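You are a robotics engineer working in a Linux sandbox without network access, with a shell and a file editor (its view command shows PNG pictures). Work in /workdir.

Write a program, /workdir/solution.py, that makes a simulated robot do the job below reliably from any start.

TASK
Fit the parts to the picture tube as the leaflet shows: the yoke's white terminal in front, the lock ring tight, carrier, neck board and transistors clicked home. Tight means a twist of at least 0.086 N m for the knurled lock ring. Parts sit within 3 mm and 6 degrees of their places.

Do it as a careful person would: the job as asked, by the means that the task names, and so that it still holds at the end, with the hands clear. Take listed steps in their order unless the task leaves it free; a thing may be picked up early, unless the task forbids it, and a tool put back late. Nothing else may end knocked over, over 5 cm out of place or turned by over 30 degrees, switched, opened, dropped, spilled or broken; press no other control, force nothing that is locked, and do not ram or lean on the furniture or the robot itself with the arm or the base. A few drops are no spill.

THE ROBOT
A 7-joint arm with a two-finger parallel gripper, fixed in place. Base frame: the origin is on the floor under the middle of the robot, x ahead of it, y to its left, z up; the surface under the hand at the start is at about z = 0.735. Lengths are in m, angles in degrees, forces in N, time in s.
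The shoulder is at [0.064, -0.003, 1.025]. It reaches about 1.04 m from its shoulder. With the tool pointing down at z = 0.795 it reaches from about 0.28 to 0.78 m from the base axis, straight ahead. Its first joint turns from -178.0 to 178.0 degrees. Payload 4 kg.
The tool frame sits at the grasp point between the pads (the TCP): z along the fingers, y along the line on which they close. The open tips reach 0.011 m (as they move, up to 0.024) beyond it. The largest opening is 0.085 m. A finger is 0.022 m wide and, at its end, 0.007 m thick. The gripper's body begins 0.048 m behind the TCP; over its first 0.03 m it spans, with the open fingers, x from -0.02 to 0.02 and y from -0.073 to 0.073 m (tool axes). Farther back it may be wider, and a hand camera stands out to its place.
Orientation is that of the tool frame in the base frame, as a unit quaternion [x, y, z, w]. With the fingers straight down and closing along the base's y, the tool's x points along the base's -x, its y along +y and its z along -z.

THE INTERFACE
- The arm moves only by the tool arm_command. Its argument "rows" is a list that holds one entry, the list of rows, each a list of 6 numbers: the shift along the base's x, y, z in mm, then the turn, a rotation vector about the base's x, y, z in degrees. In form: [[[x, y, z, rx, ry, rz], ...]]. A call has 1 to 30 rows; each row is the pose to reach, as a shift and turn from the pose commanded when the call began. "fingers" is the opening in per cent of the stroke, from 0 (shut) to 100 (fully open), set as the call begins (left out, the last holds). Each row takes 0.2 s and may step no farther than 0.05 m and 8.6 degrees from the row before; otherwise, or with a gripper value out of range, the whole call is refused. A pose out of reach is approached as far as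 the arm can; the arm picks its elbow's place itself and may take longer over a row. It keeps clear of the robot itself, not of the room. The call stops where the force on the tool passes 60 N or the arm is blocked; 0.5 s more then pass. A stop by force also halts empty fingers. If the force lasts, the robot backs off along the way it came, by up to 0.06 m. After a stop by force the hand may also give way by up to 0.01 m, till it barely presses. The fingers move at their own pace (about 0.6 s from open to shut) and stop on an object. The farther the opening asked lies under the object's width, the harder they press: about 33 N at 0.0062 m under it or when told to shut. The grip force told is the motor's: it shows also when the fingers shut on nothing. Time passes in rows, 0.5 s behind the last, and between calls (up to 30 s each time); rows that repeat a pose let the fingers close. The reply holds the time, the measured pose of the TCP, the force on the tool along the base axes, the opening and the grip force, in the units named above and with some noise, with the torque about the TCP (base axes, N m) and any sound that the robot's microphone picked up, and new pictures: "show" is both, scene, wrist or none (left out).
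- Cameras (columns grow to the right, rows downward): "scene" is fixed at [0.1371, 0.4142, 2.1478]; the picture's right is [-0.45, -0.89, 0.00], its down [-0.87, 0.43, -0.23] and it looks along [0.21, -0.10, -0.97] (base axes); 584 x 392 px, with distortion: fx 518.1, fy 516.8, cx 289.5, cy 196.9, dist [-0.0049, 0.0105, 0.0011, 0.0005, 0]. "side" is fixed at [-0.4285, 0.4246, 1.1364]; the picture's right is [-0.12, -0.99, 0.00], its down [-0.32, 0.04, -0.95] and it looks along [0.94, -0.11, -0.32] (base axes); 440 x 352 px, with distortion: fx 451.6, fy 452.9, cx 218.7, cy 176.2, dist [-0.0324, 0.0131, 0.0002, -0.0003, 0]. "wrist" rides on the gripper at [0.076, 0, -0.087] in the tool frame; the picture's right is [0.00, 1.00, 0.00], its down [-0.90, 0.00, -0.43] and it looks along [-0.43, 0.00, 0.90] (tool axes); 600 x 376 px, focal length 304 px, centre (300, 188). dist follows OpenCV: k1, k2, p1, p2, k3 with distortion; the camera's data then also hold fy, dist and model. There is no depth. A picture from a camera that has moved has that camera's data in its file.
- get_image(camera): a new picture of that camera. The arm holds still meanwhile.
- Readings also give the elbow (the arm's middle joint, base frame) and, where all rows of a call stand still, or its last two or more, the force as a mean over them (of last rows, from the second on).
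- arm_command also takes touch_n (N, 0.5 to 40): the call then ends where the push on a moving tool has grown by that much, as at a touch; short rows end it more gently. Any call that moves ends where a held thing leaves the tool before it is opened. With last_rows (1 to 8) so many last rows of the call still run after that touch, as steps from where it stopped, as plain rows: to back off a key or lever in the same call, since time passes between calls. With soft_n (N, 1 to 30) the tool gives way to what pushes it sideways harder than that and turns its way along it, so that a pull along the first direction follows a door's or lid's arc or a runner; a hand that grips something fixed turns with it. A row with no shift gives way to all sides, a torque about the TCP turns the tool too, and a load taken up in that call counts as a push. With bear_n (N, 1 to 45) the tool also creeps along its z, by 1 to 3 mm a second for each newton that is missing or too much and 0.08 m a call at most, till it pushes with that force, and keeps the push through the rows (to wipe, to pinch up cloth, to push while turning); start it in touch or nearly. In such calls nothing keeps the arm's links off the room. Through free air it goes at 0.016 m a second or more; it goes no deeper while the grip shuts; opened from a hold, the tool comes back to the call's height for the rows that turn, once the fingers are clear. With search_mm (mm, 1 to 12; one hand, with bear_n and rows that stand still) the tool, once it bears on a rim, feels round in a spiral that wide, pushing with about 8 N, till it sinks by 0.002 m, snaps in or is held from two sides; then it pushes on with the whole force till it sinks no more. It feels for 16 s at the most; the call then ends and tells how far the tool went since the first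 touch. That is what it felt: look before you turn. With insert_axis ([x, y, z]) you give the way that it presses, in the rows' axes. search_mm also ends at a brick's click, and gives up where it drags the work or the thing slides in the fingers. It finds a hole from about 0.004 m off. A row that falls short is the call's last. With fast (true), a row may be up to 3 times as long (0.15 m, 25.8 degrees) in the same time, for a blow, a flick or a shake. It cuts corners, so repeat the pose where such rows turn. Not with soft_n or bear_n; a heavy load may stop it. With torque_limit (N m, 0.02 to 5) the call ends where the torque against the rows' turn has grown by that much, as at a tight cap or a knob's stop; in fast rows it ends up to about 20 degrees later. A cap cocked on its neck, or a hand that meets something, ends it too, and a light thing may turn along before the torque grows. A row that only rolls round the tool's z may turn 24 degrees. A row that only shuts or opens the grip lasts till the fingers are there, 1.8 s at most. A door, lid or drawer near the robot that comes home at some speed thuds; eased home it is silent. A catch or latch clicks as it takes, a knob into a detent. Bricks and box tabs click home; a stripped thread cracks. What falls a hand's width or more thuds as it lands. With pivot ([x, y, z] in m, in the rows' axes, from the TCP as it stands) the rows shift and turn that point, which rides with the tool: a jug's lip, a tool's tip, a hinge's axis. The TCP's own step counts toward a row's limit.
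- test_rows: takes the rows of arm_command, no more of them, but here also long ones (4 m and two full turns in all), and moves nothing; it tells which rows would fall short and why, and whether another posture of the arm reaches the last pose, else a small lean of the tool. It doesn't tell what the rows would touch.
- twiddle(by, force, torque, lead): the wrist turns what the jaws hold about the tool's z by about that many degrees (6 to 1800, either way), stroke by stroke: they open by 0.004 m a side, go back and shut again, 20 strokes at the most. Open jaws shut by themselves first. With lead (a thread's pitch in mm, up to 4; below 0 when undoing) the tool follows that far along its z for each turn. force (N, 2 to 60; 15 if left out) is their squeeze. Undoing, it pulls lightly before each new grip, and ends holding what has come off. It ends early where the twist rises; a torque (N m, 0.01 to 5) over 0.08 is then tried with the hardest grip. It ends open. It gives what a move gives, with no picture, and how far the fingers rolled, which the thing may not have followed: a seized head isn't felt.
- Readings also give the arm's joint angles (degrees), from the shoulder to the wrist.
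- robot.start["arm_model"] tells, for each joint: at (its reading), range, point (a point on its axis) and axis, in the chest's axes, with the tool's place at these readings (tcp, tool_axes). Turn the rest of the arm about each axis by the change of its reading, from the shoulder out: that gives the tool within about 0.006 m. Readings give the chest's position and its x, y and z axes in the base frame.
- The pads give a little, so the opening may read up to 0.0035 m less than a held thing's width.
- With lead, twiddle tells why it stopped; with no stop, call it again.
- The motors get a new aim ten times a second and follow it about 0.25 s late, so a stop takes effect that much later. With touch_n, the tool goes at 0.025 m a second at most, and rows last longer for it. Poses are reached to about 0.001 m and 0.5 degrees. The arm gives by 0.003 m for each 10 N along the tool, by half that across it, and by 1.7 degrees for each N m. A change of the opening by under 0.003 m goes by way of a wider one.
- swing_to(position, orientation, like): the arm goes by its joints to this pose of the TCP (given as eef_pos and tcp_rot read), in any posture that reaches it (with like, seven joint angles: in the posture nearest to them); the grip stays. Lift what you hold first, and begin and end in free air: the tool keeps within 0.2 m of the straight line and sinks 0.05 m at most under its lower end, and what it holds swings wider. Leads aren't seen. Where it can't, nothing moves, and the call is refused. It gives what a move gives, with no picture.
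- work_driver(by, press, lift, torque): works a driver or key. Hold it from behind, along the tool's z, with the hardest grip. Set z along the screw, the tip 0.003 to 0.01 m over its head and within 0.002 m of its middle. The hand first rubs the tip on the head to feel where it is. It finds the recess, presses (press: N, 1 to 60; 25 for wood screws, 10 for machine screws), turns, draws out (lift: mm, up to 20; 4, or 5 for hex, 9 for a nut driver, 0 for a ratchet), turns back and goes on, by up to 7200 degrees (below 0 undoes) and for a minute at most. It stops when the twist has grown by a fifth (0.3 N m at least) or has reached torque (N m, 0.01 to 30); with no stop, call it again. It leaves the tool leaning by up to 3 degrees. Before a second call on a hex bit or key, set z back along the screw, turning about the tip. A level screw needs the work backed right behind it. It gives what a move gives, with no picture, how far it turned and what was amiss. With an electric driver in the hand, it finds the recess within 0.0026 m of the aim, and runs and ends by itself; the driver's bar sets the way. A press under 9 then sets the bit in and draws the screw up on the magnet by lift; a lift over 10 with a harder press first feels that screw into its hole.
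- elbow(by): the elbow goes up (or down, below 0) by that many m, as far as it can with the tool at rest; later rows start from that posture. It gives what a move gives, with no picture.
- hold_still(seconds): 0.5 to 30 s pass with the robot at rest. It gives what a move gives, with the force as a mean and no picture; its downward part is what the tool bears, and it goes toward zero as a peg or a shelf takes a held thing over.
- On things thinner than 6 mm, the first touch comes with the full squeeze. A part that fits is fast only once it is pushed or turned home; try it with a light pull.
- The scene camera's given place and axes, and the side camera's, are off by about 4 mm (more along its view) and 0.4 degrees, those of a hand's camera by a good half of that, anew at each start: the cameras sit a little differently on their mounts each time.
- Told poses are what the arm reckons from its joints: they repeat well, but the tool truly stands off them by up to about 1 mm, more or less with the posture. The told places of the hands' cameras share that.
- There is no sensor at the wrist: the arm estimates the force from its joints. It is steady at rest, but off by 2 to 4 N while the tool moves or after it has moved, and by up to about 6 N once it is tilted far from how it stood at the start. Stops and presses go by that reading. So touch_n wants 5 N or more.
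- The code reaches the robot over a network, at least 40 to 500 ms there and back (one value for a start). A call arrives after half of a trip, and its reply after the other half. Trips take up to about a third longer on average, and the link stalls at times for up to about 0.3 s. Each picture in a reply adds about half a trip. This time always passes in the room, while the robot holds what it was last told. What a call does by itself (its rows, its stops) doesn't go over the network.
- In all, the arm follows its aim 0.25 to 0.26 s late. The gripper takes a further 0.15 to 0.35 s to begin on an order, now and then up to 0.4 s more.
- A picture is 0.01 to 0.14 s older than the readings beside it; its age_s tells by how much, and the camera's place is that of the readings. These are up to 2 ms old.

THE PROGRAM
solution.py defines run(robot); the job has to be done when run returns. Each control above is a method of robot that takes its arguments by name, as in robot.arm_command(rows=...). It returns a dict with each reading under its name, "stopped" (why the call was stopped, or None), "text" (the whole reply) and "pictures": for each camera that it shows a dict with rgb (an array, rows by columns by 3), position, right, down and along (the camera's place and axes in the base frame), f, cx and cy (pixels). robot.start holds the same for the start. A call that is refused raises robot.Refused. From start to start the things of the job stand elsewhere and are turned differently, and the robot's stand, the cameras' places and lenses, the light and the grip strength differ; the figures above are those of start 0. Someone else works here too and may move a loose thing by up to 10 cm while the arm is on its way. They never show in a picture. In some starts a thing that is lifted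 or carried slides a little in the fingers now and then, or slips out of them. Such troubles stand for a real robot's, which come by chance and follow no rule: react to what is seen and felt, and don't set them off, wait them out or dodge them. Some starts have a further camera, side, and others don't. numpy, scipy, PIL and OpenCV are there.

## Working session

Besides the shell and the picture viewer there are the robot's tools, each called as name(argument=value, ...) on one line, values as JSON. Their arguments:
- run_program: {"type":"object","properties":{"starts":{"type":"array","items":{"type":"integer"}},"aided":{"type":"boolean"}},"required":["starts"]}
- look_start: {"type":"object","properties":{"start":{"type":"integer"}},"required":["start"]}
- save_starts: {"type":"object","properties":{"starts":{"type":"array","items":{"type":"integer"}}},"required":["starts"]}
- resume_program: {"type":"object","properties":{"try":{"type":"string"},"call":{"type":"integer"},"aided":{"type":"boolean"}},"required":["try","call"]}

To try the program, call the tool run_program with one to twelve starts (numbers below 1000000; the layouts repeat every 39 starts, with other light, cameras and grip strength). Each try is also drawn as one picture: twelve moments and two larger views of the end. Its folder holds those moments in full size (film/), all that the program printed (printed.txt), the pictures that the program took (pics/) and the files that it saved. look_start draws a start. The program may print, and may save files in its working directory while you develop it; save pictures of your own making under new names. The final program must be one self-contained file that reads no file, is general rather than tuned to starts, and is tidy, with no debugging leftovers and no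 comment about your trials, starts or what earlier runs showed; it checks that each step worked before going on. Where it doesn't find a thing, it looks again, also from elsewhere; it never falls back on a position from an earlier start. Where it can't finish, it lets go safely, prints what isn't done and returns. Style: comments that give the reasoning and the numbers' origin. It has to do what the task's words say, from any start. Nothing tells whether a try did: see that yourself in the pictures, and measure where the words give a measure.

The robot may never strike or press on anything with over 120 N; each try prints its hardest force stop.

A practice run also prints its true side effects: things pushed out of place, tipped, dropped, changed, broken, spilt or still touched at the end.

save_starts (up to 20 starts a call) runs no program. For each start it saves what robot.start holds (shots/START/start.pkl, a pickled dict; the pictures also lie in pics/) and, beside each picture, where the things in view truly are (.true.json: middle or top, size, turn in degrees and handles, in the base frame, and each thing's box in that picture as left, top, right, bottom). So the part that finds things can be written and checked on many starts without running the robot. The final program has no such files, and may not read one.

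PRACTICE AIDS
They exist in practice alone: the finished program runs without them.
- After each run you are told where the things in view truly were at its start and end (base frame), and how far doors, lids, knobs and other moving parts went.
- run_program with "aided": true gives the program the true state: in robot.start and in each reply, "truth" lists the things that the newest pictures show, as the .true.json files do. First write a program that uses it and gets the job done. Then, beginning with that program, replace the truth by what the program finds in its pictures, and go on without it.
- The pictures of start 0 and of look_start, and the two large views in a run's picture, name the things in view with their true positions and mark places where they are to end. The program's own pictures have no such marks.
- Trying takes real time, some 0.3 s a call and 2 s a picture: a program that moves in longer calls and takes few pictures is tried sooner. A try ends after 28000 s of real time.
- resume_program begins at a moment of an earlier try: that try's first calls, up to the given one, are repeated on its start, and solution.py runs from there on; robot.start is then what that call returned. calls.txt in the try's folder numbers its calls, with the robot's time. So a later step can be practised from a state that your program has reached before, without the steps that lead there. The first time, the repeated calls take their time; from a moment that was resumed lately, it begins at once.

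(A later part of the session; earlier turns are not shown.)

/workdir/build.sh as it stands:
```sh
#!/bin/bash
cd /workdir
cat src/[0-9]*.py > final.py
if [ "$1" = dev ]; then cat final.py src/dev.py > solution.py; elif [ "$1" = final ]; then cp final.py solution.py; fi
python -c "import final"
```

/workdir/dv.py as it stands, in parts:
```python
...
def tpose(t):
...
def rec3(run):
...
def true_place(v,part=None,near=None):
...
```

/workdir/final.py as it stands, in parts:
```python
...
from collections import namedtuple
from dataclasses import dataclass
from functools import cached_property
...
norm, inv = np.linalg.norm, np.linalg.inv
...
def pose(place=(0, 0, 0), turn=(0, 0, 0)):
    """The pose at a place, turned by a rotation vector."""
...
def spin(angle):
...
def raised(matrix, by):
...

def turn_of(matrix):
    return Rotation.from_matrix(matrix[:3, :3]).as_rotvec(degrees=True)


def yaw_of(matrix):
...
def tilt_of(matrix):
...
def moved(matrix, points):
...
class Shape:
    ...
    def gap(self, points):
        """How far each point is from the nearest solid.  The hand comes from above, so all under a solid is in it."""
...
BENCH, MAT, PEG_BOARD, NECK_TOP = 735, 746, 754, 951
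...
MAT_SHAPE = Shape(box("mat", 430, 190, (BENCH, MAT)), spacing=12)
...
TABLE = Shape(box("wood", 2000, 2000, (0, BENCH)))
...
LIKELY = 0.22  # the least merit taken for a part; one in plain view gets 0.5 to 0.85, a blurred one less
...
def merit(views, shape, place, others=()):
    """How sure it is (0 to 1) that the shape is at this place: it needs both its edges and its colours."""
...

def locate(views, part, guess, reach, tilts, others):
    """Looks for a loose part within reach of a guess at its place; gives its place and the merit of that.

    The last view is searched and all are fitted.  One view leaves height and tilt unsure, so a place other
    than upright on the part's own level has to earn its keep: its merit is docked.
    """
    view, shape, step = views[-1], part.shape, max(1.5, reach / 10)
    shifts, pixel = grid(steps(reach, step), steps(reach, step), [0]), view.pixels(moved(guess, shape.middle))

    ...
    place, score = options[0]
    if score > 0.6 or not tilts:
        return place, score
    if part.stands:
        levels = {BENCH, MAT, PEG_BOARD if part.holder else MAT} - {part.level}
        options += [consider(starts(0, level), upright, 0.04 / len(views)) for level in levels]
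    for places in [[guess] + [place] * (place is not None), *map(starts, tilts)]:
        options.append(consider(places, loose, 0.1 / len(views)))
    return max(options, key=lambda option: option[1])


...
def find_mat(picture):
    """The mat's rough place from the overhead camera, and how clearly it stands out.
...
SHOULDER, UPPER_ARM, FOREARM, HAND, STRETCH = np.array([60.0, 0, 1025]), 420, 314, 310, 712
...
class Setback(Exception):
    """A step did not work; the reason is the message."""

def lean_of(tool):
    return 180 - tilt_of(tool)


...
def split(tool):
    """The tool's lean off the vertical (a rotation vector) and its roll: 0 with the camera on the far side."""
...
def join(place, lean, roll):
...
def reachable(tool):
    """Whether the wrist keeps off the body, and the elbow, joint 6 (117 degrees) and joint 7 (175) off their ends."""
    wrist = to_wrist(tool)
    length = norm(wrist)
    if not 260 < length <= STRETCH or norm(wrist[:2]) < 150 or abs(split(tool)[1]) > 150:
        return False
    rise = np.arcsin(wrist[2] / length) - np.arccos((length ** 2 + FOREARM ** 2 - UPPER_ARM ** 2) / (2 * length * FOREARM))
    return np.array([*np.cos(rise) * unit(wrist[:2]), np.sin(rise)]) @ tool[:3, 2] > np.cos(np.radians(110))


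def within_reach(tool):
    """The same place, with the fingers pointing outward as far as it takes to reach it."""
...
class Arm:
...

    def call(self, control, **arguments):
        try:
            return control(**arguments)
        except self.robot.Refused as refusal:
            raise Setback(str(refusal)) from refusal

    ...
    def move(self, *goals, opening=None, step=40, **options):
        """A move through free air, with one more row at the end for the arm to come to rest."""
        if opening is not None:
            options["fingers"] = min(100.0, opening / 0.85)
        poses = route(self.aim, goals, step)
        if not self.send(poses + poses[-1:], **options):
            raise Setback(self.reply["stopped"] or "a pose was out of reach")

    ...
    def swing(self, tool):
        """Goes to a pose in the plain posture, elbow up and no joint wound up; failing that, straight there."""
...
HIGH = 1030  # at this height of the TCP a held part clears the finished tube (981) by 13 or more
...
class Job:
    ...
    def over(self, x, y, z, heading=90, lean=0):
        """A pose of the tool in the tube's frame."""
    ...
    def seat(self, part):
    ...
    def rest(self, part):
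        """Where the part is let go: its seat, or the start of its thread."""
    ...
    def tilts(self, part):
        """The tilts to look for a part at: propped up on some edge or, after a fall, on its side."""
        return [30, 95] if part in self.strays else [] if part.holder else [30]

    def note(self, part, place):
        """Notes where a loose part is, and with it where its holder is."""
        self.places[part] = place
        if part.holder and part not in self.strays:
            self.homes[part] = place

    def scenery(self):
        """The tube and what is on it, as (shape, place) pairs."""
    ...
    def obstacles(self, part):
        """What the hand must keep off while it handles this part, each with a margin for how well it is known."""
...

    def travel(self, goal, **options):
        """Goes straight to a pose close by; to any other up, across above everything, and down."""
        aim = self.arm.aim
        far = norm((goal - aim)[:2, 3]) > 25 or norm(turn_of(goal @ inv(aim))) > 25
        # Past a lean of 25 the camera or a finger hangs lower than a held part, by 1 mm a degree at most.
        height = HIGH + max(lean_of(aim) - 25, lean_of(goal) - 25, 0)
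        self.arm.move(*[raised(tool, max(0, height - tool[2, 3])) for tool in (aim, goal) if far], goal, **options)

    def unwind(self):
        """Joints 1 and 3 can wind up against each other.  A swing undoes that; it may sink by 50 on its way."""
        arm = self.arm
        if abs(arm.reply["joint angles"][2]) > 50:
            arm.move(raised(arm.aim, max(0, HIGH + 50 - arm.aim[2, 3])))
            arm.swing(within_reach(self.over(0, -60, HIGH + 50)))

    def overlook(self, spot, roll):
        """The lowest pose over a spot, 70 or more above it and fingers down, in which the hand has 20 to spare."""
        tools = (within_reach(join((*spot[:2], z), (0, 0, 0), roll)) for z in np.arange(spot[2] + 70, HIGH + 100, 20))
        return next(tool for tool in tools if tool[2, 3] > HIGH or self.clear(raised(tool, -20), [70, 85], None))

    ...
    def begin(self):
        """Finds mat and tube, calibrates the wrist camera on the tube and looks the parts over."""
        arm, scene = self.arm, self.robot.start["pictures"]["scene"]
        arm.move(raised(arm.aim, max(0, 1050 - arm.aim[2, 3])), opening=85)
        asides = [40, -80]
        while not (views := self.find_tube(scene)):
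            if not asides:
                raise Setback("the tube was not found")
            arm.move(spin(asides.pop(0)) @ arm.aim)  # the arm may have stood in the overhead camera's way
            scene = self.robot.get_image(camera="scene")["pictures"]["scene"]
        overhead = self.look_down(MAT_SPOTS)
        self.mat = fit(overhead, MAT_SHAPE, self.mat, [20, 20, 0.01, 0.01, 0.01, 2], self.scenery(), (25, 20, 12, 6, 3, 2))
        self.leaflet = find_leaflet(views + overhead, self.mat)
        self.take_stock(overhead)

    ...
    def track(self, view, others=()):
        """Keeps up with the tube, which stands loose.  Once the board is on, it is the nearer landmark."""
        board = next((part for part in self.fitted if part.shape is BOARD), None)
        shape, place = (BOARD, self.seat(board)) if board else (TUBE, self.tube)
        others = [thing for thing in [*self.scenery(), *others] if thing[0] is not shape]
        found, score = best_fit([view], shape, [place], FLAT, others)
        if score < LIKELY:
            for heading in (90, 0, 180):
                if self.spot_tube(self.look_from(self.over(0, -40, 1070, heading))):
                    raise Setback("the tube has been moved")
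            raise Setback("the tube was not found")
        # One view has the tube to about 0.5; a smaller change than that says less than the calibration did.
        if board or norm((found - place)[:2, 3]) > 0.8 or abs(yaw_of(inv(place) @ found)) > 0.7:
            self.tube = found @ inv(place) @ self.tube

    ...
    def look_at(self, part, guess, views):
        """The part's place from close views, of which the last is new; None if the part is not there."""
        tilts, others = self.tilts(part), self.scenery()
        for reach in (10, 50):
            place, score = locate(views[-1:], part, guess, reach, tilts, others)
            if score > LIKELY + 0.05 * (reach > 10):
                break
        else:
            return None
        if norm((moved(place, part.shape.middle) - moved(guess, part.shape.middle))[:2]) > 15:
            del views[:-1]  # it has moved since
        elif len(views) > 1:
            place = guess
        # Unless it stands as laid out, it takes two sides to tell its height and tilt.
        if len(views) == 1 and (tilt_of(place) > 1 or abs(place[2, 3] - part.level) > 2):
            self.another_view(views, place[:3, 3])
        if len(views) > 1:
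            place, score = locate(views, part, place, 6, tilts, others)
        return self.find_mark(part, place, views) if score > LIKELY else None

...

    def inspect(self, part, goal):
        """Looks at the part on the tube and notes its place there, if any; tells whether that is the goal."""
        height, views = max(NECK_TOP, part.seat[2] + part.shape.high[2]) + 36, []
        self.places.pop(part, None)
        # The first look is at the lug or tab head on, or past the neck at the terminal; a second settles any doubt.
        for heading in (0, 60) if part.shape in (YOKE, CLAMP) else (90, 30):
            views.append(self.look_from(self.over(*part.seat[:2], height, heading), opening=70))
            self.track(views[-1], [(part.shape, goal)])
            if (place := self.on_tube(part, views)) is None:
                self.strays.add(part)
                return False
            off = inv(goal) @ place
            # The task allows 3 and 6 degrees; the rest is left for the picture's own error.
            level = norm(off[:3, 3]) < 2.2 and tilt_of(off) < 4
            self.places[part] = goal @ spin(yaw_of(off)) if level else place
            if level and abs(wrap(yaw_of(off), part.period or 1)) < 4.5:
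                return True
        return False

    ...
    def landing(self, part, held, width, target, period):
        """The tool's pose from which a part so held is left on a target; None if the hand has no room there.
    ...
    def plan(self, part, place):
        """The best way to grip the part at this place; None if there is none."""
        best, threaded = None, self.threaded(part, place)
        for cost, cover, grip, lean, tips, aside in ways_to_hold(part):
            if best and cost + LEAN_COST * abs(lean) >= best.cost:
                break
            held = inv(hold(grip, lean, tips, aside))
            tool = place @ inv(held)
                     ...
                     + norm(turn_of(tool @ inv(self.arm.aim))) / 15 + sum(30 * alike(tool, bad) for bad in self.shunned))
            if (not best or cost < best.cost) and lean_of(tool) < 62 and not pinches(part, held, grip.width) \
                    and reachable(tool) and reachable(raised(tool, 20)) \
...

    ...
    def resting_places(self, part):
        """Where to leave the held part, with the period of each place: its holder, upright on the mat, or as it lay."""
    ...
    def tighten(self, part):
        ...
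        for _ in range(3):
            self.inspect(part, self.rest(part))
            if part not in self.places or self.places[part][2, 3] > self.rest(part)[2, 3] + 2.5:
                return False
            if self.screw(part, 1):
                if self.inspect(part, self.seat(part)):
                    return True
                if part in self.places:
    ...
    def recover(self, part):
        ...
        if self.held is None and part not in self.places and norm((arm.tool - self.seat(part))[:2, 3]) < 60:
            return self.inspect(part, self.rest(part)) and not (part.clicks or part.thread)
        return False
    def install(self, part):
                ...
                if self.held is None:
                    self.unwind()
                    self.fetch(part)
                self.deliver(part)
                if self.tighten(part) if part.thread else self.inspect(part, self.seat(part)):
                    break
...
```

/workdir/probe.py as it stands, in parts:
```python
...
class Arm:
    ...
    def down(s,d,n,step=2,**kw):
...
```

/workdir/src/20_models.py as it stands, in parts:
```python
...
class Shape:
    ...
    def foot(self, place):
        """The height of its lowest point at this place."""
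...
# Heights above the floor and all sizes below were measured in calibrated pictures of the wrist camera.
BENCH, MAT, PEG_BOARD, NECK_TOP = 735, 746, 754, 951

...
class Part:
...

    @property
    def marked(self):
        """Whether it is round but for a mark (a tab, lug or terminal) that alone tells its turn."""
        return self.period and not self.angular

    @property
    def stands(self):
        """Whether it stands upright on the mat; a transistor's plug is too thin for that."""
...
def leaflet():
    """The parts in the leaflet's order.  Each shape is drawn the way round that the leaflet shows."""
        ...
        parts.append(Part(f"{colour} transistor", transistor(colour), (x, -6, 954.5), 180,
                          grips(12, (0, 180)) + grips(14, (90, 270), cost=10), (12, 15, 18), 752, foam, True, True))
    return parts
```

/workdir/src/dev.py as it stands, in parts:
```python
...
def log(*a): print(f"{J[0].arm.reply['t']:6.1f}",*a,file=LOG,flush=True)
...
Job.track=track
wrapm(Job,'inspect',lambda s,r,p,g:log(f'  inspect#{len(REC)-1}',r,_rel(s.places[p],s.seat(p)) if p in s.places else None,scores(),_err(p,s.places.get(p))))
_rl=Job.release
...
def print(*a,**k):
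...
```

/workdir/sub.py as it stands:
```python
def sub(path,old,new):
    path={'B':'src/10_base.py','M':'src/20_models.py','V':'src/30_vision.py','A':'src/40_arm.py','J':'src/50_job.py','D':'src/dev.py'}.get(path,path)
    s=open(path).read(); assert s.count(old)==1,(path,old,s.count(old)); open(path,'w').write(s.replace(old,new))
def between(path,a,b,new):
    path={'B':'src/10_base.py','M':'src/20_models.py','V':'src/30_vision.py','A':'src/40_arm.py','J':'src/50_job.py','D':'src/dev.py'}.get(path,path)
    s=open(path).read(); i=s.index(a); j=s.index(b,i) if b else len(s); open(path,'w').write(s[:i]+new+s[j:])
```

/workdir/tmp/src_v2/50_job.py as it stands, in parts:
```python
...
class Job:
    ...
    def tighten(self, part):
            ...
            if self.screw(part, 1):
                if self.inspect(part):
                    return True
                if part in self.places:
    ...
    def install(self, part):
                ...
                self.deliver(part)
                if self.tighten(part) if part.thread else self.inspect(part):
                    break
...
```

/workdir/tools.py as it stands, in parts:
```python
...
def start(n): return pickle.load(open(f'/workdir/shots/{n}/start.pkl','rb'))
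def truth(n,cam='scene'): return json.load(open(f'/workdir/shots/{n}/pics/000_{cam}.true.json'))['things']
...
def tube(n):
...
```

```bash
cd /workdir; cat > tmp/e.py <<'EOF'
from sub import *
between('J','    def travel(self, goal, **options):','    def overlook(','''    def travel(self, goal, **options):
        """Goes straight to a pose close by; to any other up, across above everything, and down."""
        arm = self.arm
        far = norm((goal - arm.aim)[:2, 3]) > 25 or norm(turn_of(goal @ inv(arm.aim))) > 25
        # Past a lean of 25 the camera or a finger hangs lower than a held part, by 1 mm a degree at most.
        height = HIGH + max(lean_of(arm.aim) - 25, lean_of(goal) - 25, 0)
        if not (far and arm.wound_up):
            with suppress(OutOfReach):
                return arm.move(*[at_least(tool, height) for tool in (arm.aim, goal) if far], goal, **options)
        # The arm's posture is in the way.  A swing gives it a fresh one, but may sink by 50 as it goes.
        with suppress(OutOfReach):
            arm.move(at_least(arm.aim, height + 50))
        arm.swing(within_reach(at_least(goal, height + 50)))
        arm.move(goal, **options)

''')
sub('J','''                    self.unwind()
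''','')
sub('J','''        arm.move(raised(arm.aim, max(0, 1050 - arm.aim[2, 3])), opening=85)''','''        arm.move(at_least(arm.aim, 1050), opening=85)''')
sub('B','''def turn_of(matrix):''','''def at_least(matrix, height):
    return raised(matrix, max(0, height - matrix[2, 3]))


def turn_of(matrix):''')
sub('B','''from dataclasses import dataclass''','''from contextlib import suppress
from dataclasses import dataclass''')
sub('A','''def lean_of(tool):''','''class OutOfReach(Setback):
    pass


def lean_of(tool):''')
sub('A','''            raise Setback(self.reply["stopped"] or "a pose was out of reach")''','''            raise Setback(self.reply["stopped"]) if self.reply["stopped"] else OutOfReach("a pose was out of reach")''')
sub('A','''    def call(self, control, **arguments):''','''    @property
    def wound_up(self):
        """Whether joints 1 and 3 have wound up against each other, or joint 7 is near its end."""
        joints = np.abs(self.reply["joint angles"])
        return joints[2] > 50 or joints[6] > 155

    def call(self, control, **arguments):''')
# track
sub('J','''        # One view has the tube to about 0.5; a smaller change than that says less than the calibration did.
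        if board or norm((found - place)[:2, 3]) > 0.8 or abs(yaw_of(inv(place) @ found)) > 0.7:
''','''        # One view, with a part in the way, can be 1.5 off.  The calibration is better, so it takes more to overrule it.
        shifted = norm((found - place)[:2, 3]) > 2 or abs(yaw_of(inv(place) @ found)) > 1.5
        if board or shifted and score > merit([view], shape, place, others) + 0.15:
''')
# inspect
sub('J','''    def inspect(self, part, goal):
        """Looks at the part on the tube and notes its place there, if any; tells whether that is the goal."""''','''    def inspect(self, part, lift=0):
        """Looks at the part on the tube and notes its place there, if any; tells whether it is this far over its seat."""''')
sub('J','''            self.track(views[-1], [(part.shape, goal)])
''','''            self.track(views[-1], [(part.shape, raised(self.seat(part), lift))])
''')
sub('J','''            off = inv(goal) @ place
''','''            goal = raised(self.seat(part), lift)
            off = inv(goal) @ place
''')
sub('J','''            self.inspect(part, self.rest(part))
            if part not''','''            self.inspect(part, part.thread)
            if part not''')
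sub('J','''                if self.inspect(part, self.seat(part)):
                    return True''','''                if self.inspect(part):
                    return True''')
sub('J','''return self.inspect(part, self.rest(part)) and not''','''return self.inspect(part, part.thread) and not''')
sub('J','''else self.inspect(part, self.seat(part)):''','''else self.inspect(part):''')
sub('D',"lambda s,r,p,g:log(f'  inspect","lambda s,r,p,*g:log(f'  inspect")
EOF
PYTHONPATH=. python tmp/e.py; ./build.sh; grep -n -A62 "== blue transistor" runs/024_start45/log.txt | cut -c1-170 | head -40
```

```text
190: 794.7 == blue transistor
191- 794.7   plan c6 w12 lean 0 roll -47 inpart [ 0.   0.  36.3] y180.0 t0.0 0.0s
192- 800.4   locate#66 1 10 [365.3 -57.3 752. ] y178.9 t0.0 0.4 [0.4] 
193- 800.4   plan c0 w12 lean 0 roll -50 inpart [ 0.   0.  36.3] y180.0 t0.0 0.0s
194- 801.8   locate#67 1 10 [369.7 -49.6 752. ] y179.1 t0.0 0.32 [0.32] 
195- 801.8   locate#67 2 6 [369.5 -57.1 751.9] y-177.2 t0.0 0.31 [0.31] 
196- 801.8   plan c0 w12 lean 0 roll -46 inpart [ 0.  -0.  36.3] y180.0 t0.0 0.0s
197- 809.8   release at - F [0.6, 0.7, 2.2]
198- 812.7 !!!! blue transistor: the fingers did not close on it
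199- 827.0 stock: missing [] 6s
200- 827.0   plan c2 w12 lean 0 roll 38 inpart [ 0.   0.  36.3] y-0.0 t0.0 0.0s
201- 837.5   locate#71 1 10 [366.2 -72.  761.9] y-177.3 t89.4 0.55 [0.42, 0.48, 0.36, 0.65] 
202- 847.1   locate#72 2 6 [366.1 -71.2 763.4] y-177.5 t88.6 0.62 [0.23, 0.67, 0.16, 0.28] 
203- 847.1   plan c119 w14 lean 2 roll -137 inpart [ 0.  20.2 23. ] y105.4 t90.0 0.3s
204- 854.9   locate#73 1 10 [366.  -71.8 763.6] y-177.8 t90.0 0.5 [0.34, 0.6, 0.42, 0.49] 
205- 854.9   locate#73 3 6 [366.1 -71.3 763.3] y-177.6 t88.6 0.6 [0.29, 0.63, 0.2, 0.35] 
206- 854.9   plan c115 w14 lean 2 roll -137 inpart [ 0.  20.2 23. ] y87.9 t90.0 0.2s
207- 872.3   fetched w 14.1 J [  32   66   65   71  -59   76 -103]
208- 878.1   in_hand#74 True change [ 1.9 -1.  -0.2] y0.1 t0.8 [0.55, 0.56] 
209- 886.2   release at [ 250.1  -52.5 -203. ] y-102.1 t88.9 F [0.3, 0.3, 3.3]
210- 889.9   set down [272.1 -58.5 751.6] y-102.1 t88.9
211- 889.9 !!!! blue transistor: it needs a new grip
212- 895.9   swing J [39 20 -3 75  1 84  3]
213- 895.9   plan c70 w14 lean 37 roll 107 inpart [-0.  21.  35.6] y-90.0 t52.0 0.3s
214- 900.6   locate#75 1 10 [272. -58. 751.] y-102.8 t87.3 0.57 [0.19, 0.67, 0.43, 0.64] 
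215- 908.6   locate#76 2 6 [271.7 -58.2 750.4] y-102.5 t88.0 0.52 [0.18, 0.57, 0.27, 0.42] 
216- 908.6   plan c117 w14 lean 28 roll -73 inpart [ 0.  22.5 33.7] y90.0 t60.0 0.3s
217- 915.8   locate#77 1 10 [271.3 -58.3 751.8] y-101.8 t93.4 0.49 [0.32, 0.59, 0.47, 0.59] 
218- 915.8   locate#77 3 6 [271.5 -58.2 750.4] y-102.3 t88.6 0.54 [0.2, 0.58, 0.38, 0.57] 
219- 915.8   plan c116 w14 lean 29 roll -73 inpart [ 0.  22.5 33.7] y90.0 t60.0 0.5s
220- 934.9   fetched w 14.3 J [ 50  50  31  95   9  36 -94]
221- 935.9   in_hand#78 True change [ 1.2 -0.6 -0.2] y-0.1 t0.8 [0.58, 0.59] 
222- 943.9   release at [ 230.1  -52.6 -203.5] y-100.2 t88.6 F [-1.5, 0.3, 5.8]
223- 946.9   set down [252.1 -58.6 751.7] y-100.2 t88.6
224- 946.9 !!!! blue transistor: it needs a new grip
225- 946.9   plan c76 w14 lean 37 roll 107 inpart [ 0.  21.  35.6] y-90.0 t52.0 0.3s
226- 954.8   locate#79 1 10 [252.5 -58.6 751.1] y-100.7 t89.6 0.55 [0.21, 0.65, 0.31, 0.64] 
227- 962.7   locate#80 2 6 [252.5 -58.4 751.8] y-100.7 t90.5 0.55 [0.21, 0.6, 0.32, 0.59] 
228- 962.7   plan c117 w14 lean 2 roll -71 inpart [ 0.  20.2 23. ] y98.9 t90.0 0.4s
229- 966.9   locate#81 1 10 [252.1 -58.4 751.7] y-100.7 t92.8 0.43 [0.24, 0.52, 0.38, 0.53] 
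```

```bash
cd /workdir; grep -l "Job" t*.py; cat t21.py | head -50; cat tools.py | head -60
```

```text
t23.py
t27.py
t28.py
from dv import *
ims=[]
for run in ('018_start69','018_start73','018_start77','018_start55'):
    V=rec3(run)
    for n in (14,15):
        ks=[k for k,v in enumerate(V) if v.n==n and v.tag=='look_at'][:1]
        for k in ks:
            v=V[k]; P=v.tube@pose((365,-71,752))
            ims.append(overlay(v,v.part.shape,P,half=150,size=500,draw=False))
V=rec3('018_start69'); v=V[67]; ims.append(overlay(v,v.part.shape,v.tube@pose((365,-71,752)),half=70,size=500,draw=False))
sheet(ims,4,'tmp/b.png')
import numpy as np, cv2, pickle, json, glob
from PIL import Image
def sheet(ims, cols, path, scale=1, labels=None):
    ims=[cv2.resize(i,None,fx=scale,fy=scale,interpolation=cv2.INTER_CUBIC if scale>1 else cv2.INTER_AREA) if scale!=1 else i for i in ims]
    h=max(i.shape[0] for i in ims); w=max(i.shape[1] for i in ims)
    rows=(len(ims)+cols-1)//cols
    S=np.zeros((rows*h,cols*w,3),np.uint8)
    for k,i in enumerate(ims):
        if i.ndim==2: i=np.dstack([i]*3)
        i=np.ascontiguousarray(i).copy()
        if labels is not None: cv2.putText(i,str(labels[k]),(3,14),cv2.FONT_HERSHEY_SIMPLEX,0.5,(255,255,0),1,cv2.LINE_AA)
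        S[k//cols*h:k//cols*h+i.shape[0],k%cols*w:k%cols*w+i.shape[1]]=i
    Image.fromarray(S).save(path)
def start(n): return pickle.load(open(f'/workdir/shots/{n}/start.pkl','rb'))
def truth(n,cam='scene'): return json.load(open(f'/workdir/shots/{n}/pics/000_{cam}.true.json'))['things']
def ray(p,uv):
    uv=np.asarray(uv,float).reshape(-1,2)
    K=np.array([[p['f'],0,p['cx']],[0,p.get('fy',p['f']),p['cy']],[0,0,1]])
    n=cv2.undistortPoints(uv.reshape(-1,1,2),K,np.asarray(p.get('dist',np.zeros(5)),float)).reshape(-1,2)
    d=n[:,:1]*np.asarray(p['right'])+n[:,1:]*np.asarray(p['down'])+np.asarray(p['along'])
    return d/np.linalg.norm(d,axis=1,keepdims=True)
def proj(p,X):
    X=np.asarray(X,float); sh=X.shape[:-1]; X=X.reshape(-1,3)-np.asarray(p['position'])
    z=X@np.asarray(p['along']); x=X@np.asarray(p['right'])/z; y=X@np.asarray(p['down'])/z
    if 'dist' in p:
        k1,k2,p1,p2,k3=p['dist']; r=x*x+y*y; c=1+k1*r+k2*r*r+k3*r**3
        x,y=x*c+2*p1*x*y+p2*(r+2*x*x),y*c+p1*(r+2*y*y)+2*p2*x*y
    return np.stack([x*p['f']+p['cx'],y*p.get('fy',p['f'])+p['cy']],-1).reshape(*sh,2)
def tri(obs):
    A=np.zeros((3,3));b=np.zeros(3)
    for p,uv in obs:
        d=ray(p,uv)[0]; M=np.eye(3)-np.outer(d,d); A+=M; b+=M@np.asarray(p['position'])
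    return np.linalg.solve(A,b)
def onz(p,uv,z):
    d=ray(p,uv); o=np.asarray(p['position'])
    return o+d*((z-o[2])/d[:,2:3])
def tube(n):
    tb=[x for x in truth(n) if x['name']=='picture tube'][0]
    a=np.radians(tb['yaw'])
    return np.array([*tb['centre'][:2],0]),np.array([[np.cos(a),-np.sin(a),0],[np.sin(a),np.cos(a),0],[0,0,1]])
def loadpic(path):
    p=json.load(open(path.replace('.png','.json'))); p={k:(np.array(v) if isinstance(v,list) else v) for k,v in p.items()}
    p['rgb']=np.array(Image.open(path).convert('RGB')); return p
```

```bash
cd /workdir; cat t28.py | head -60; python - <<'E'
import tools
for t in tools.truth(6): print(t['name'],t['centre'],t['yaw'],t['foot_top_z'],t.get('tilt'))
E
```

```text
from dv import *
for run in ('018_start62','018_start74'):
    for v in rec3(run):
        j=Job.__new__(Job); j.fitted=[]; j.tube=v.tube; import final
        S=[]; bf=best_fit
        def spy(*a): r=bf(*a); S.append(round(float(r[1]),2)); return r
        final.best_fit=spy; ok=j.spot_tube(v); final.best_fit=bf
        print(run,ok,S,j.tube[:3,3],yaw_of(j.tube), v.truth and v.truth[0]['centre'])
picture tube [0.443, 0.345, 0.848] -45.0 [0.746, 0.951] 0
deflection yoke [0.518, 0.157, 0.769] -80.0 [0.746, 0.792] 0
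yoke clamp [0.724, 0.262, 0.749] 166.0 [0.731, 0.766] 32
black magnet ring [0.249, 0.588, 0.765] -45.0 [0.764, 0.767] 0
black magnet ring [0.235, 0.475, 0.765] -45.0 [0.764, 0.767] 0
white spacer ring [0.136, 0.574, 0.765] -45.0 [0.764, 0.767] 0
red magnet ring [0.348, 0.489, 0.765] -45.0 [0.764, 0.767] 0
red magnet ring [0.185, 0.525, 0.765] -45.0 [0.764, 0.767] 0
white spacer ring [0.298, 0.539, 0.765] -45.0 [0.764, 0.767] 0
blue magnet ring [0.284, 0.426, 0.765] -45.0 [0.764, 0.767] 0
blue magnet ring [0.199, 0.638, 0.765] -45.0 [0.764, 0.767] 0
ring carrier [0.59, 0.113, 0.767] -45.0 [0.746, 0.788] 0
knurled lock ring [0.665, 0.187, 0.751] -45.0 [0.746, 0.756] 0
neck board [0.755, 0.112, 0.757] 121.0 [0.746, 0.767] 0
red gun transistor [0.679, 0.064, 0.765] -45.0 [0.752, 0.778] 0
green gun transistor [0.625, 0.01, 0.765] -45.0 [0.752, 0.778] 0
```

```bash
cd /workdir; cat > plansim.py <<'EOF'
from dv import *
import sys
class FA:
    pass
def make(n,upto):
    T=tools.truth(n); j=Job.__new__(Job); j.parts=leaflet(); j.arm=FA()
    j.tube=tpose(T[0]); j.mat=find_mat(tools.start(n)['pictures']['scene'])[0]
    j.leaflet=j.mat@pose((0,250,BENCH)); j.places={}; j.homes={}; j.strays=set(); j.shunned=[]; j.fitted=j.parts[:upto]
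    used=[]
    for p in j.parts:
        c=[t for t in T if all(w in t['name'] for w in p.name.split()) and (p.name!='yoke' or 'clamp' not in t['name']) and t not in used]
        if c: used.append(c[0]); pl=tpose(c[0])
        elif p.name=='blue transistor':
            r,g=[j.homes[q] for q in j.parts[-3:-1]]; pl=j.tube@pose((365,-71,752))
        else: continue
        if p.holder: j.homes[p]=pl
        if p not in j.fitted: j.places[p]=pl
    j.arm.aim=j.over(0,0,1030); return j
def lying(j,part,rng,tilt,side):
    while True:
        spot=moved(j.mat,(rng.uniform(-400,400),rng.uniform(-150,150),MAT))
        room=min(sh.gap(moved(inv(pl),[spot+[0,0,8]])).min() for sh,pl,_ in j.obstacles(part) if sh not in (MAT_SHAPE,TABLE))
        if room>part.shape.size/2+3: break
    A=spin(rng.uniform(0,360))@pose(turn=(tilt,0,0))@spin(side)
    return pose(spot-[*moved(A,part.shape.middle)[:2],part.shape.foot(A)])@A,room
def chain(j,part,place,rng,noise=1):
    out=[]
    for k in range(4):
        seen=place
        if tilt_of(place)>1:
            piv=pose(part.shape.middle)
            seen=place@piv@pose(rng.normal(0,.4*noise,3),rng.normal(0,1.5*noise,3))@inv(piv)
            seen=raised(seen,part.shape.foot(place)-part.shape.foot(seen))
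        j.places[part]=seen
        p=j.plan(part,seen)
        if not p: out.append('NOPLAN'); return out
        j.lay=j.places.pop(part); j.held=inv(p.tool)@seen; j.width=p.width; j.arm.aim=raised(p.tool,20)
        t=j.landing(part,j.held,j.width,j.rest(part),part.period)
        tag=f'w{p.width:.0f}l{lean_of(p.tool):.0f}i{lean_of(inv(j.held)):.0f}c{p.cover:.0f}'
        if t is not None: out.append(tag+' OK'); return out
        for tg,per in j.resting_places(part):
            if (t:=j.landing(part,j.held,j.width,raised(tg,.5),per)) is not None: break
        else: out.append(tag+' HANG'); return out
        left=t@j.held; place=raised(left,tg[2,3]-left[2,3]); j.arm.aim=raised(t,20)
        out.append(tag+f' down t{tilt_of(place):.0f}z{place[2,3]:.0f}')
    out.append('LOOP'); return out
if __name__=='__main__':
    k,tilt,side,N=map(int,sys.argv[1:5]); rng=np.random.default_rng(1)
    for n in rng.choice(39,N):
        j=make(n,k); part=j.parts[k]; j.strays.add(part)
        pl,room=lying(j,part,rng,tilt,side)
        print(n,f'r{norm((pl[:3,3]-SHOULDER)[:2]):.0f} room{room:.0f}',' | '.join(chain(j,part,pl,rng)))
EOF
python plansim.py 15 90 0 24
```

```text
18 r508 room31 w14l41i45c4 OK
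19 r471 room64 w14l37i52c3 down t0z752 | w12l0i0c14 OK
29 r352 room96 w14l37i52c3 OK
37 r515 room120 w14l2i90c6 down t91z752 | w14l37i52c3 OK
1 r498 room83 w14l1i90c6 down t90z752 | w14l3i90c6 down t92z753 | w14l32i60c2 down t0z752 | w12l0i0c14 OK
5 r587 room30 w14l2i90c6 down t88z752 | w14l53i37c4 OK
32 r429 room97 w14l1i90c6 OK
36 r655 room77 w14l2i90c6 down t88z752 | w14l28i60c4 OK
9 r532 room50 w14l38i52c3 OK
12 r545 room109 w14l28i60c4 OK
33 r407 room27 NOPLAN
16 r426 room104 w14l1i90c6 OK
10 r542 room30 w14l43i45c4 OK
32 r487 room23 NOPLAN
10 r579 room52 w14l58i30c6 down t0z752 | w12l0i0c14 OK
15 r632 room117 w14l28i60c4 OK
25 r411 room65 w14l28i60c4 down t88z752 | w14l52i37c4 OK
21 r382 room82 w14l43i45c4 OK
3 r336 room107 w14l1i90c6 down t90z752 | w14l61i30c6 down t0z752 | w12l0i0c14 OK
1 r463 room72 w14l1i90c6 down t90z752 | w14l50i45c2 OK
33 r387 room112 w14l1i90c6 down t89z752 | w14l42i45c4 OK
29 r567 room42 w14l38i52c3 OK
32 r501 room107 w14l1i90c6 OK
20 r348 room91 w14l45i45c2 OK
```

```bash
cd /workdir; cat > tmp/e.py <<'EOF'
from sub import *
sub('M','(12, 15, 18), 752','(12, 7, 15, 3), 752')
sub('A','''    if not 260 < length <= STRETCH or norm(wrist[:2]) < 150 or abs(split(tool)[1]) > 150:''','''    if not 260 < length <= STRETCH or norm(wrist[:2]) < 150 or abs(split(tool)[1]) > 150 or lean_of(tool) > 62:''')
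sub('J','''            if (not best or cost < best.cost) and lean_of(tool) < 62 and not pinches''','''            if (not best or cost < best.cost) and not pinches''')
EOF
PYTHONPATH=. python tmp/e.py; ./build.sh; python plansim.py 15 90 0 24 & python plansim.py 14 90 90 24 > tmp/o2; wait; echo; cat tmp/o2
```

```text
18 r508 room31 w14l41i45c9 OK
19 r471 room64 w14l44i45c7 down t0z752 | w12l0i0c14 OK
29 r352 room96 w14l44i45c7 OK
37 r515 room120 w14l46i45c7 down t0z752 | w12l0i0c14 OK
1 r674 room106 w14l45i45c7 down t0z752 | w12l0i0c14 OK
5 r460 room41 w14l47i45c7 OK
32 r418 room125 w14l44i45c7 OK
36 r450 room33 w14l43i45c7 OK
9 r639 room54 w14l43i45c7 down t0z752 | w12l0i0c14 OK
12 r595 room105 w14l43i45c7 OK
33 r499 room79 w14l46i45c7 down t0z752 | w12l0i0c14 OK
16 r738 room17 NOPLAN
10 r338 room61 w14l46i45c7 OK
32 r489 room47 w14l36i52c8 down t0z752 | w12l0i0c14 OK
10 r478 room16 NOPLAN
15 r406 room119 w14l39i52c6 OK
25 r547 room23 w14l43i45c7 OK
21 r390 room87 w14l43i45c7 down t0z752 | w12l0i0c14 OK
3 r428 room31 w14l29i60c7 down t89z752 | w14l36i52c8 OK
1 r550 room17 NOPLAN
33 r730 room47 w14l43i45c7 OK
29 r383 room39 w14l1i90c6 down t89z752 | w14l37i52c8 OK
32 r417 room112 w14l38i52c8 OK
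20 r542 room51 w14l44i45c7 OK

18 r508 room31 w12l48i45c9 OK
19 r471 room64 w12l35i52c5 OK
29 r352 room96 w12l45i45c9 OK
37 r515 room120 w12l46i45c9 OK
1 r674 room106 w12l47i45c9 OK
5 r460 room41 w12l45i45c9 OK
32 r418 room125 w12l44i45c9 OK
36 r450 room33 w12l44i45c9 OK
9 r639 room54 w12l42i45c9 OK
12 r595 room105 w12l44i45c9 OK
33 r499 room79 w12l46i45c9 OK
16 r738 room17 NOPLAN
10 r338 room61 w12l45i45c9 OK
32 r489 room47 w12l38i52c8 OK
10 r478 room16 NOPLAN
15 r406 room119 w12l36i52c10 OK
25 r547 room23 w12l45i45c9 OK
21 r390 room87 w12l42i45c9 OK
3 r428 room31 w12l15i75c5 down t90z753 | w12l47i45c9 OK
1 r550 room17 NOPLAN
33 r730 room47 w12l44i45c9 OK
29 r383 room39 w12l2i90c6 down t92z754 | w12l40i52c8 OK
32 r417 room112 w12l32i60c9 OK
20 r542 room51 w12l46i45c9 OK
```

```bash
cd /workdir; cat > t32.py <<'EOF'
from dv import *
import sys
for run in sys.argv[1:]:
    V=rec3(run)
    for k,v in enumerate(V):
        if v.tag!='close_in' or v.place is None: continue
        t0=time.time()
        pl,sc=locate([v],v.part,v.place,10,[],v.scenery)
        if sc>0.6: continue
        p2,s2=locate([v],v.part,v.place,10,[30,95],v.scenery)
        tp,t=true_place(v,near=v.place)
        print(run,k,v.part.name,round(sc,2),round(s2,2),'tilt',round(tilt_of(p2)),'z',round(p2[2,3],1),'true',t and t['tilt'],f'{time.time()-t0:.0f}s','<<<' if s2>sc+1e-6 else '')
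EOF
python t32.py 024_start43 024_start45 024_start49 024_start58 > tmp/o1 & python t32.py 024_start62 024_start67 024_start74 024_start75 019_start69 > tmp/o2; wait; cat tmp/o1 tmp/o2
```

```text
024_start43 8 yoke 0.56 0.56 tilt 0 z 746.5 true 0 3s 
024_start43 12 clamp 0.19 0.35 tilt 26 z 743.3 true 26 2s <<<
024_start43 14 clamp 0.2 0.49 tilt 34 z 741.9 true 26 1s <<<
024_start43 15 clamp 0.32 0.56 tilt 35 z 743.7 true 26 3s <<<
024_start43 19 carrier 0.45 0.45 tilt 0 z 746.2 true 0 1s 
024_start43 33 white spacer 0.42 0.44 tilt 1 z 768.0 true 0 2s <<<
024_start43 48 white spacer 0.45 0.45 tilt 0 z 764.1 true 0 1s 
024_start43 51 blue magnet ring 0.55 0.55 tilt 0 z 764.4 true 0 5s 
024_start43 55 blue magnet ring 0.58 0.58 tilt 0 z 763.9 true 0 5s 
024_start43 59 lock ring 0.59 0.59 tilt 0 z 746.0 true 0 2s 
024_start43 66 red transistor 0.51 0.51 tilt 0 z 752.0 true 0 3s 
024_start43 69 green transistor 0.5 0.5 tilt 0 z 751.9 true 0 3s 
024_start43 72 blue transistor 0.5 0.5 tilt 0 z 752.0 true None 4s 
024_start45 12 clamp 0.42 0.61 tilt 19 z 741.5 true 32 3s <<<
024_start45 63 green transistor 0.59 0.59 tilt 0 z 752.0 true 0 3s 
024_start45 66 blue transistor 0.4 0.4 tilt 0 z 752.0 true None 2s 
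024_start45 67 blue transistor 0.32 0.37 tilt 91 z 756.9 true None 3s <<<
024_start45 71 blue transistor 0.42 0.55 tilt 89 z 761.9 true None 5s <<<
024_start45 73 blue transistor 0.34 0.5 tilt 90 z 763.6 true None 3s <<<
024_start45 75 blue transistor 0.19 0.57 tilt 87 z 751.0 true None 2s <<<
024_start45 77 blue transistor 0.32 0.49 tilt 93 z 751.8 true None 2s <<<
024_start45 79 blue transistor 0.21 0.55 tilt 90 z 751.1 true None 2s <<<
024_start45 81 blue transistor 0.24 0.43 tilt 93 z 751.7 true None 2s <<<
024_start45 83 blue transistor 0.19 0.43 tilt 93 z 750.5 true None 4s <<<
024_start45 88 blue transistor 0.29 0.54 tilt 89 z 751.5 true None 5s <<<
024_start45 90 blue transistor 0.24 0.43 tilt 91 z 750.7 true None 8s <<<
024_start49 12 clamp 0.35 0.63 tilt 36 z 745.6 true 35 2s <<<
024_start49 14 clamp 0.3 0.51 tilt 35 z 743.8 true 35 2s <<<
024_start49 18 carrier 0.58 0.58 tilt 0 z 746.0 true 0 1s 
024_start49 31 white spacer 0.59 0.59 tilt 0 z 764.1 true 0 1s 
024_start49 44 white spacer 0.56 0.56 tilt 0 z 764.2 true 0 1s 
024_start58 14 clamp 0.53 0.54 tilt 7 z 747.0 true 0 3s <<<
024_start58 20 carrier 0.46 0.46 tilt 0 z 746.2 true 0 1s 
024_start58 35 white spacer 0.52 0.52 tilt 0 z 764.2 true 0 1s 
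024_start58 49 white spacer 0.46 0.46 tilt 0 z 764.1 true 0 1s 
024_start58 52 blue magnet ring 0.59 0.59 tilt 0 z 764.2 true 0 2s 
024_start58 68 red transistor 0.57 0.57 tilt 0 z 752.0 true 0 3s 
024_start58 72 green transistor 0.55 0.55 tilt 0 z 752.0 true 0 3s 
024_start58 75 blue transistor 0.54 0.54 tilt 0 z 752.0 true None 3s 
024_start62 8 yoke 0.57 0.57 tilt 0 z 746.4 true 0 3s 
024_start62 12 clamp 0.52 0.52 tilt 0 z 746.2 true 0 2s 
024_start62 19 carrier 0.46 0.46 tilt 0 z 746.1 true 0 1s 
024_start62 38 white spacer 0.5 0.5 tilt 0 z 764.2 true 0 1s 
024_start62 59 white spacer 0.46 0.46 tilt 0 z 764.1 true 0 2s 
024_start62 67 blue magnet ring 0.59 0.59 tilt 0 z 763.8 true 0 4s 
024_start62 79 red transistor 0.49 0.49 tilt 0 z 752.0 true 0 5s 
024_start62 83 green transistor 0.5 0.5 tilt 0 z 752.0 true 0 4s 
024_start62 86 blue transistor 0.53 0.53 tilt 0 z 752.0 true None 2s 
024_start67 12 clamp 0.47 0.58 tilt 19 z 742.8 true 24 2s <<<
024_start67 14 clamp 0.21 0.55 tilt 24 z 743.0 true 24 1s <<<
024_start67 47 white spacer 0.59 0.59 tilt 0 z 764.1 true 0 1s 
024_start67 68 green transistor 0.57 0.57 tilt 0 z 752.0 true 0 3s 
024_start74 12 clamp 0.55 0.55 tilt 0 z 746.0 true 0 1s 
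024_start74 41 white spacer 0.58 0.58 tilt 0 z 764.2 true 0 1s 
024_start74 61 red transistor 0.58 0.58 tilt 0 z 752.1 true 0 3s 
024_start74 68 blue transistor 0.58 0.58 tilt 0 z 752.0 true None 4s 
024_start75 18 carrier 0.57 0.57 tilt 0 z 746.2 true 0 2s 
024_start75 32 white spacer 0.57 0.57 tilt 0 z 764.3 true 0 1s 
024_start75 35 red magnet ring 0.59 0.59 tilt 0 z 764.0 true 0 4s 
024_start75 45 white spacer 0.58 0.58 tilt 0 z 764.2 true 0 2s 
024_start75 52 blue magnet ring 0.58 0.58 tilt 0 z 764.0 true 0 6s 
024_start75 88 green transistor 0.6 0.6 tilt 0 z 752.0 true 0 2s 
019_start69 26 carrier 0.57 0.57 tilt 0 z 746.2 true 0 2s 
019_start69 37 white spacer 0.59 0.59 tilt 0 z 764.1 true 0 1s 
019_start69 48 white spacer 0.56 0.56 tilt 0 z 764.2 true 0 1s 
019_start69 56 blue magnet ring 0.58 0.58 tilt 0 z 764.0 true 0 2s 
019_start69 71 green transistor 0.53 0.53 tilt 0 z 752.0 true 0 5s 
```

```bash
cd /workdir; sed -i 's/seen=raised(seen,part.shape.foot(place)-part.shape.foot(seen))/seen=raised(seen,rng.normal(-0.5,0.8))/' plansim.py;  python plansim.py 15 90 0 24 > tmp/o1 & python plansim.py 14 90 90 24 > tmp/o2; wait; paste tmp/o1 tmp/o2 | column -t -s$'\t' | cut -c1-200
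```

```text
bash: column: command not found
```

```bash
cd /workdir; cat tmp/o1; cut -d' ' -f4- tmp/o2 | tr '\n' ';'
```

```text
18 r508 room31 w14l41i45c7 OK
19 r449 room92 w14l46i45c7 OK
29 r406 room39 w14l2i90c6 down t89z752 | w14l46i45c7 OK
37 r515 room29 w14l45i45c7 OK
1 r555 room18 NOPLAN
5 r621 room33 NOPLAN
32 r570 room44 w14l2i90c6 down t88z752 | w14l43i45c9 OK
36 r325 room86 w14l38i52c6 OK
9 r496 room81 w14l39i52c6 down t0z752 | w12l0i0c14 OK
12 r700 room39 w14l37i52c6 down t0z752 | w12l0i0c14 OK
33 r361 room59 w14l39i52c6 OK
16 r717 room20 NOPLAN
10 r441 room123 w14l30i60c4 down t90z752 | w14l39i52c5 down t0z752 | w12l0i0c14 OK
32 r667 room77 NOPLAN
10 r404 room34 w14l48i45c7 OK
15 r554 room110 w14l39i52c6 OK
25 r484 room47 w14l45i45c7 OK
21 r500 room59 NOPLAN
3 r502 room64 w14l30i60c4 down t90z752 | w14l46i45c7 OK
1 r325 room98 w14l38i52c6 OK
33 r433 room70 NOPLAN
29 r514 room58 w14l31i60c4 down t0z752 | w12l0i0c14 OK
32 r614 room26 w14l30i60c11 OK
20 r479 room50 w14l38i52c6 OK
w12l48i45c7 OK;w12l46i45c7 OK;w12l2i90c6 down t89z753 | w12l46i45c7 OK;w12l46i45c9 OK;NOPLAN;w12l1i90c6 down t89z753 | w12l37i52c5 OK;w12l42i45c9 OK;w12l36i52c6 OK;NOPLAN;w12l40i52c6 OK;w12l46i45c7 OK;NOPLAN;w12l3i90c6 down t93z754 | w12l40i52c5 OK;w12l43i45c7 OK;w12l50i37c6 OK;w12l46i45c9 OK;w12l44i45c9 OK;w12l44i45c7 OK;w12l38i52c6 OK;w12l30i60c4 OK;w12l2i90c6 down t92z754 | w12l51i45c7 OK;w12l45i45c7 OK;w12l45i45c7 OK;w12l37i52c5 OK;
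```

```bash
cd /workdir; cat > tmp/e.py <<'EOF'
from sub import *
sub('M','BENCH, MAT, PEG_BOARD, NECK_TOP = 735, 746, 754, 951','BENCH, MAT, PEG_BOARD, FOAM, NECK_TOP = 735, 746, 754, 757.6, 951')
sub('V','''    return max(options, key=lambda option: option[1])
''','''    place, score = max(options, key=lambda option: option[1])
    if score > LIKELY and tilt_of(place) > 45:  # what lies on its side touches the ground, which is known better
        lift = min((level - shape.foot(place) for level in (BENCH, MAT, PEG_BOARD, FOAM)), key=abs)
        place = raised(place, lift * (abs(lift) < 2.5))
    return place, score
''')
sub('J','''        """The tilts to look for a part at: propped up on some edge or, after a fall, on its side."""''','''        """The tilts to look for a part at from afar: propped up on some edge or, after a fall, on its side."""''')
sub('J','''        if part.holder and part not in self.strays:
            self.homes[part] = place''','''        if part.holder and part not in self.strays and as_laid_out(part, place):
            self.homes[part] = place''')
sub('J','''        tilts, others = self.tilts(part), self.scenery()
        for reach''','''        tilts, others = [30, 95], self.scenery()
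        for reach''')
sub('J','''            del views[:-1]  # it has moved since
''','''            del views[:-1]  # it has been moved since
            self.strays.add(part)
''')
sub('J','''        if len(views) == 1 and (tilt_of(place) > 1 or abs(place[2, 3] - part.level) > 2):''','''        if len(views) == 1 and not as_laid_out(part, place):''')
sub('V','''def locate(views''','''def as_laid_out(part, place):
    return tilt_of(place) < 1 and abs(place[2, 3] - part.level) < 2


def locate(views''')
EOF
PYTHONPATH=. python tmp/e.py; ./build.sh; grep -n "foam\b" src/20_models.py; sed -i 's/seen=raised(seen,rng.normal(-0.5,0.8))/seen=raised(seen,part.shape.foot(place)-part.shape.foot(seen))/' plansim.py
for a in "0 103 0" "1 90 0" "1 180 0" "2 100 0" "3 0 0" "4 180 0" "5 0 0" "11 0 0" "11 90 0" "12 180 0" "12 15 0" "12 90 0"; do echo "== $a"; python plansim.py $a 12 | cut -d' ' -f4- | tr '\n' ';'; echo; done
```

```text
218:    foam = Shape(box("foam", 19, 19, (-6, 5.6)))
235:                          grips(12, (0, 180)) + grips(14, (90, 270), cost=10), (12, 7, 15, 3), 752, foam, True, True))
== 0 103 0
w46l52i52c6 down t0z746 | w46l0i0c10 OK;w46l46i60c6 down t0z746 | w46l0i0c10 OK;w46l52i52c6 down t0z746 | w46l0i0c10 OK;w46l29i75c5 down t104z782 | w46l50i52c6 down t0z746 | w46l0i0c10 OK;w46l50i52c6 down t0z746 | w46l0i0c10 OK;w46l50i52c6 down t0z746 | w46l0i0c10 OK;w46l51i52c6 down t0z746 | w46l0i0c10 OK;w46l12i90c5 down t101z781 | w46l45i60c6 down t0z746 | w46l0i0c10 OK;w46l51i52c6 down t0z746 | w46l0i0c10 OK;w46l11i90c5 down t101z780 | w46l38i60c6 down t0z746 | w46l0i0c10 OK;w46l51i52c6 down t0z746 | w46l0i0c10 OK;w46l55i52c6 down t0z746 | w46l0i0c10 OK;
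== 1 90 0
w41l29i60c4 down t89z763 | w41l44i45c5 down t89z763 | w41l44i45c5 down t89z763 | w41l43i45c5 down t88z763 | LOOP;w41l44i45c5 down t89z763 | w41l45i45c5 down t90z763 | w41l43i45c5 down t88z763 | w41l44i45c5 down t89z763 | LOOP;w41l47i45c3 down t0z746 | w34l0i0c8 OK;w41l44i45c5 down t0z746 | w34l0i0c8 OK;w41l44i45c5 down t0z746 | w34l0i0c8 OK;w41l45i45c5 down t0z746 | w34l0i0c8 OK;w41l44i45c5 down t0z746 | w34l0i0c8 OK;w41l45i45c5 down t0z746 | w34l0i0c8 OK;w41l36i52c5 down t0z746 | w34l0i0c8 OK;NOPLAN;w41l46i45c5 down t0z746 | w34l0i0c8 OK;w41l14i75c4 down t89z763 | w41l46i45c5 down t0z746 | w34l0i0c8 OK;
== 1 180 0
NOPLAN;NOPLAN;NOPLAN;NOPLAN;NOPLAN;NOPLAN;NOPLAN;NOPLAN;NOPLAN;NOPLAN;NOPLAN;NOPLAN;
== 2 100 0
w29l47i52c6 OK;w29l10i90c7 down t100z767 | w29l47i52c6 OK;w29l48i52c6 OK;w29l39i60c8 OK;w29l26i75c7 down t101z768 | w29l48i52c6 OK;NOPLAN;NOPLAN;w29l48i52c6 OK;w29l12i90c7 down t102z768 | w29l11i90c7 down t101z767 | w29l10i90c7 down t100z767 | w29l36i60c8 OK;w29l49i52c4 OK;w29l46i52c6 OK;w29l47i52c6 OK;
== 3 0 0
w42l0i0c2 OK;w42l0i0c2 OK;w42l0i0c2 OK;NOPLAN;w42l0i0c2 OK;w42l0i0c2 OK;w42l0i0c2 OK;w42l0i0c2 OK;w42l0i0c2 OK;w42l0i0c2 OK;w42l0i0c2 OK;w42l0i0c2 OK;
== 4 180 0
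NOPLAN;NOPLAN;NOPLAN;NOPLAN;NOPLAN;NOPLAN;NOPLAN;NOPLAN;NOPLAN;NOPLAN;NOPLAN;NOPLAN;
== 5 0 0
w42l0i0c2 OK;w42l0i0c2 OK;w42l0i0c2 OK;NOPLAN;w42l0i0c2 OK;w42l0i0c2 OK;w42l0i0c2 OK;w42l0i0c2 OK;w42l0i0c2 OK;w42l0i0c2 OK;w42l0i0c2 OK;w42l0i0c2 OK;
== 11 0 0
w42l0i0c8 OK;w42l0i0c8 OK;w42l0i0c8 OK;w42l20i20c6 OK;w42l0i0c8 OK;w42l0i0c8 OK;w42l0i0c8 OK;w42l0i0c8 OK;w42l0i0c8 OK;w42l0i0c8 OK;w42l0i0c8 OK;w42l0i0c8 OK;
== 11 90 0
w42l44i45c4 OK;w42l15i75c3 down t90z767 | w42l44i45c4 OK;w42l45i45c4 OK;w42l44i45c4 OK;w42l49i45c4 OK;w42l44i45c4 OK;w42l47i45c4 OK;w42l43i45c4 OK;w42l44i45c4 OK;w42l45i45c4 OK;w42l29i60c4 OK;w42l31i60c4 OK;
== 12 180 0
NOPLAN;NOPLAN;NOPLAN;NOPLAN;NOPLAN;NOPLAN;NOPLAN;NOPLAN;NOPLAN;NOPLAN;NOPLAN;NOPLAN;
== 12 15 0
w66l4i10c15 OK;w66l5i10c15 down t0z746 | w52l0i0c17 OK;w66l6i10c15 OK;w66l5i10c15 down t0z746 | w52l0i0c17 OK;w66l4i10c15 OK;w66l52i37c10 OK;w66l9i25c11 down t0z746 | w52l0i0c17 OK;w66l8i5c14 OK;w66l5i10c15 OK;w66l4i10c15 OK;w66l5i10c15 OK;w66l3i10c15 down t0z746 | w52l0i0c17 OK;
== 12 90 0
w66l44i45c10 down t0z746 | w52l0i0c17 OK;w66l15i75c7 down t90z773 | w66l44i45c10 down t0z746 | w52l0i0c17 OK;w66l45i45c10 down t0z746 | w52l0i0c17 OK;w66l31i60c8 down t0z746 | w52l0i0c17 OK;w66l43i45c10 down t0z746 | w52l0i0c17 OK;w66l38i52c9 down t0z746 | w52l0i0c17 OK;w66l43i45c10 down t0z746 | w52l0i0c17 OK;w66l38i52c9 down t0z746 | w52l0i0c17 OK;w66l44i45c10 down t0z746 | w52l0i0c17 OK;w66l45i45c10 down t0z746 | w52l0i0c17 OK;w66l29i60c8 down t0z746 | w52l0i0c17 OK;w66l31i60c5 down t0z746 | w52l0i0c17 OK;
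```

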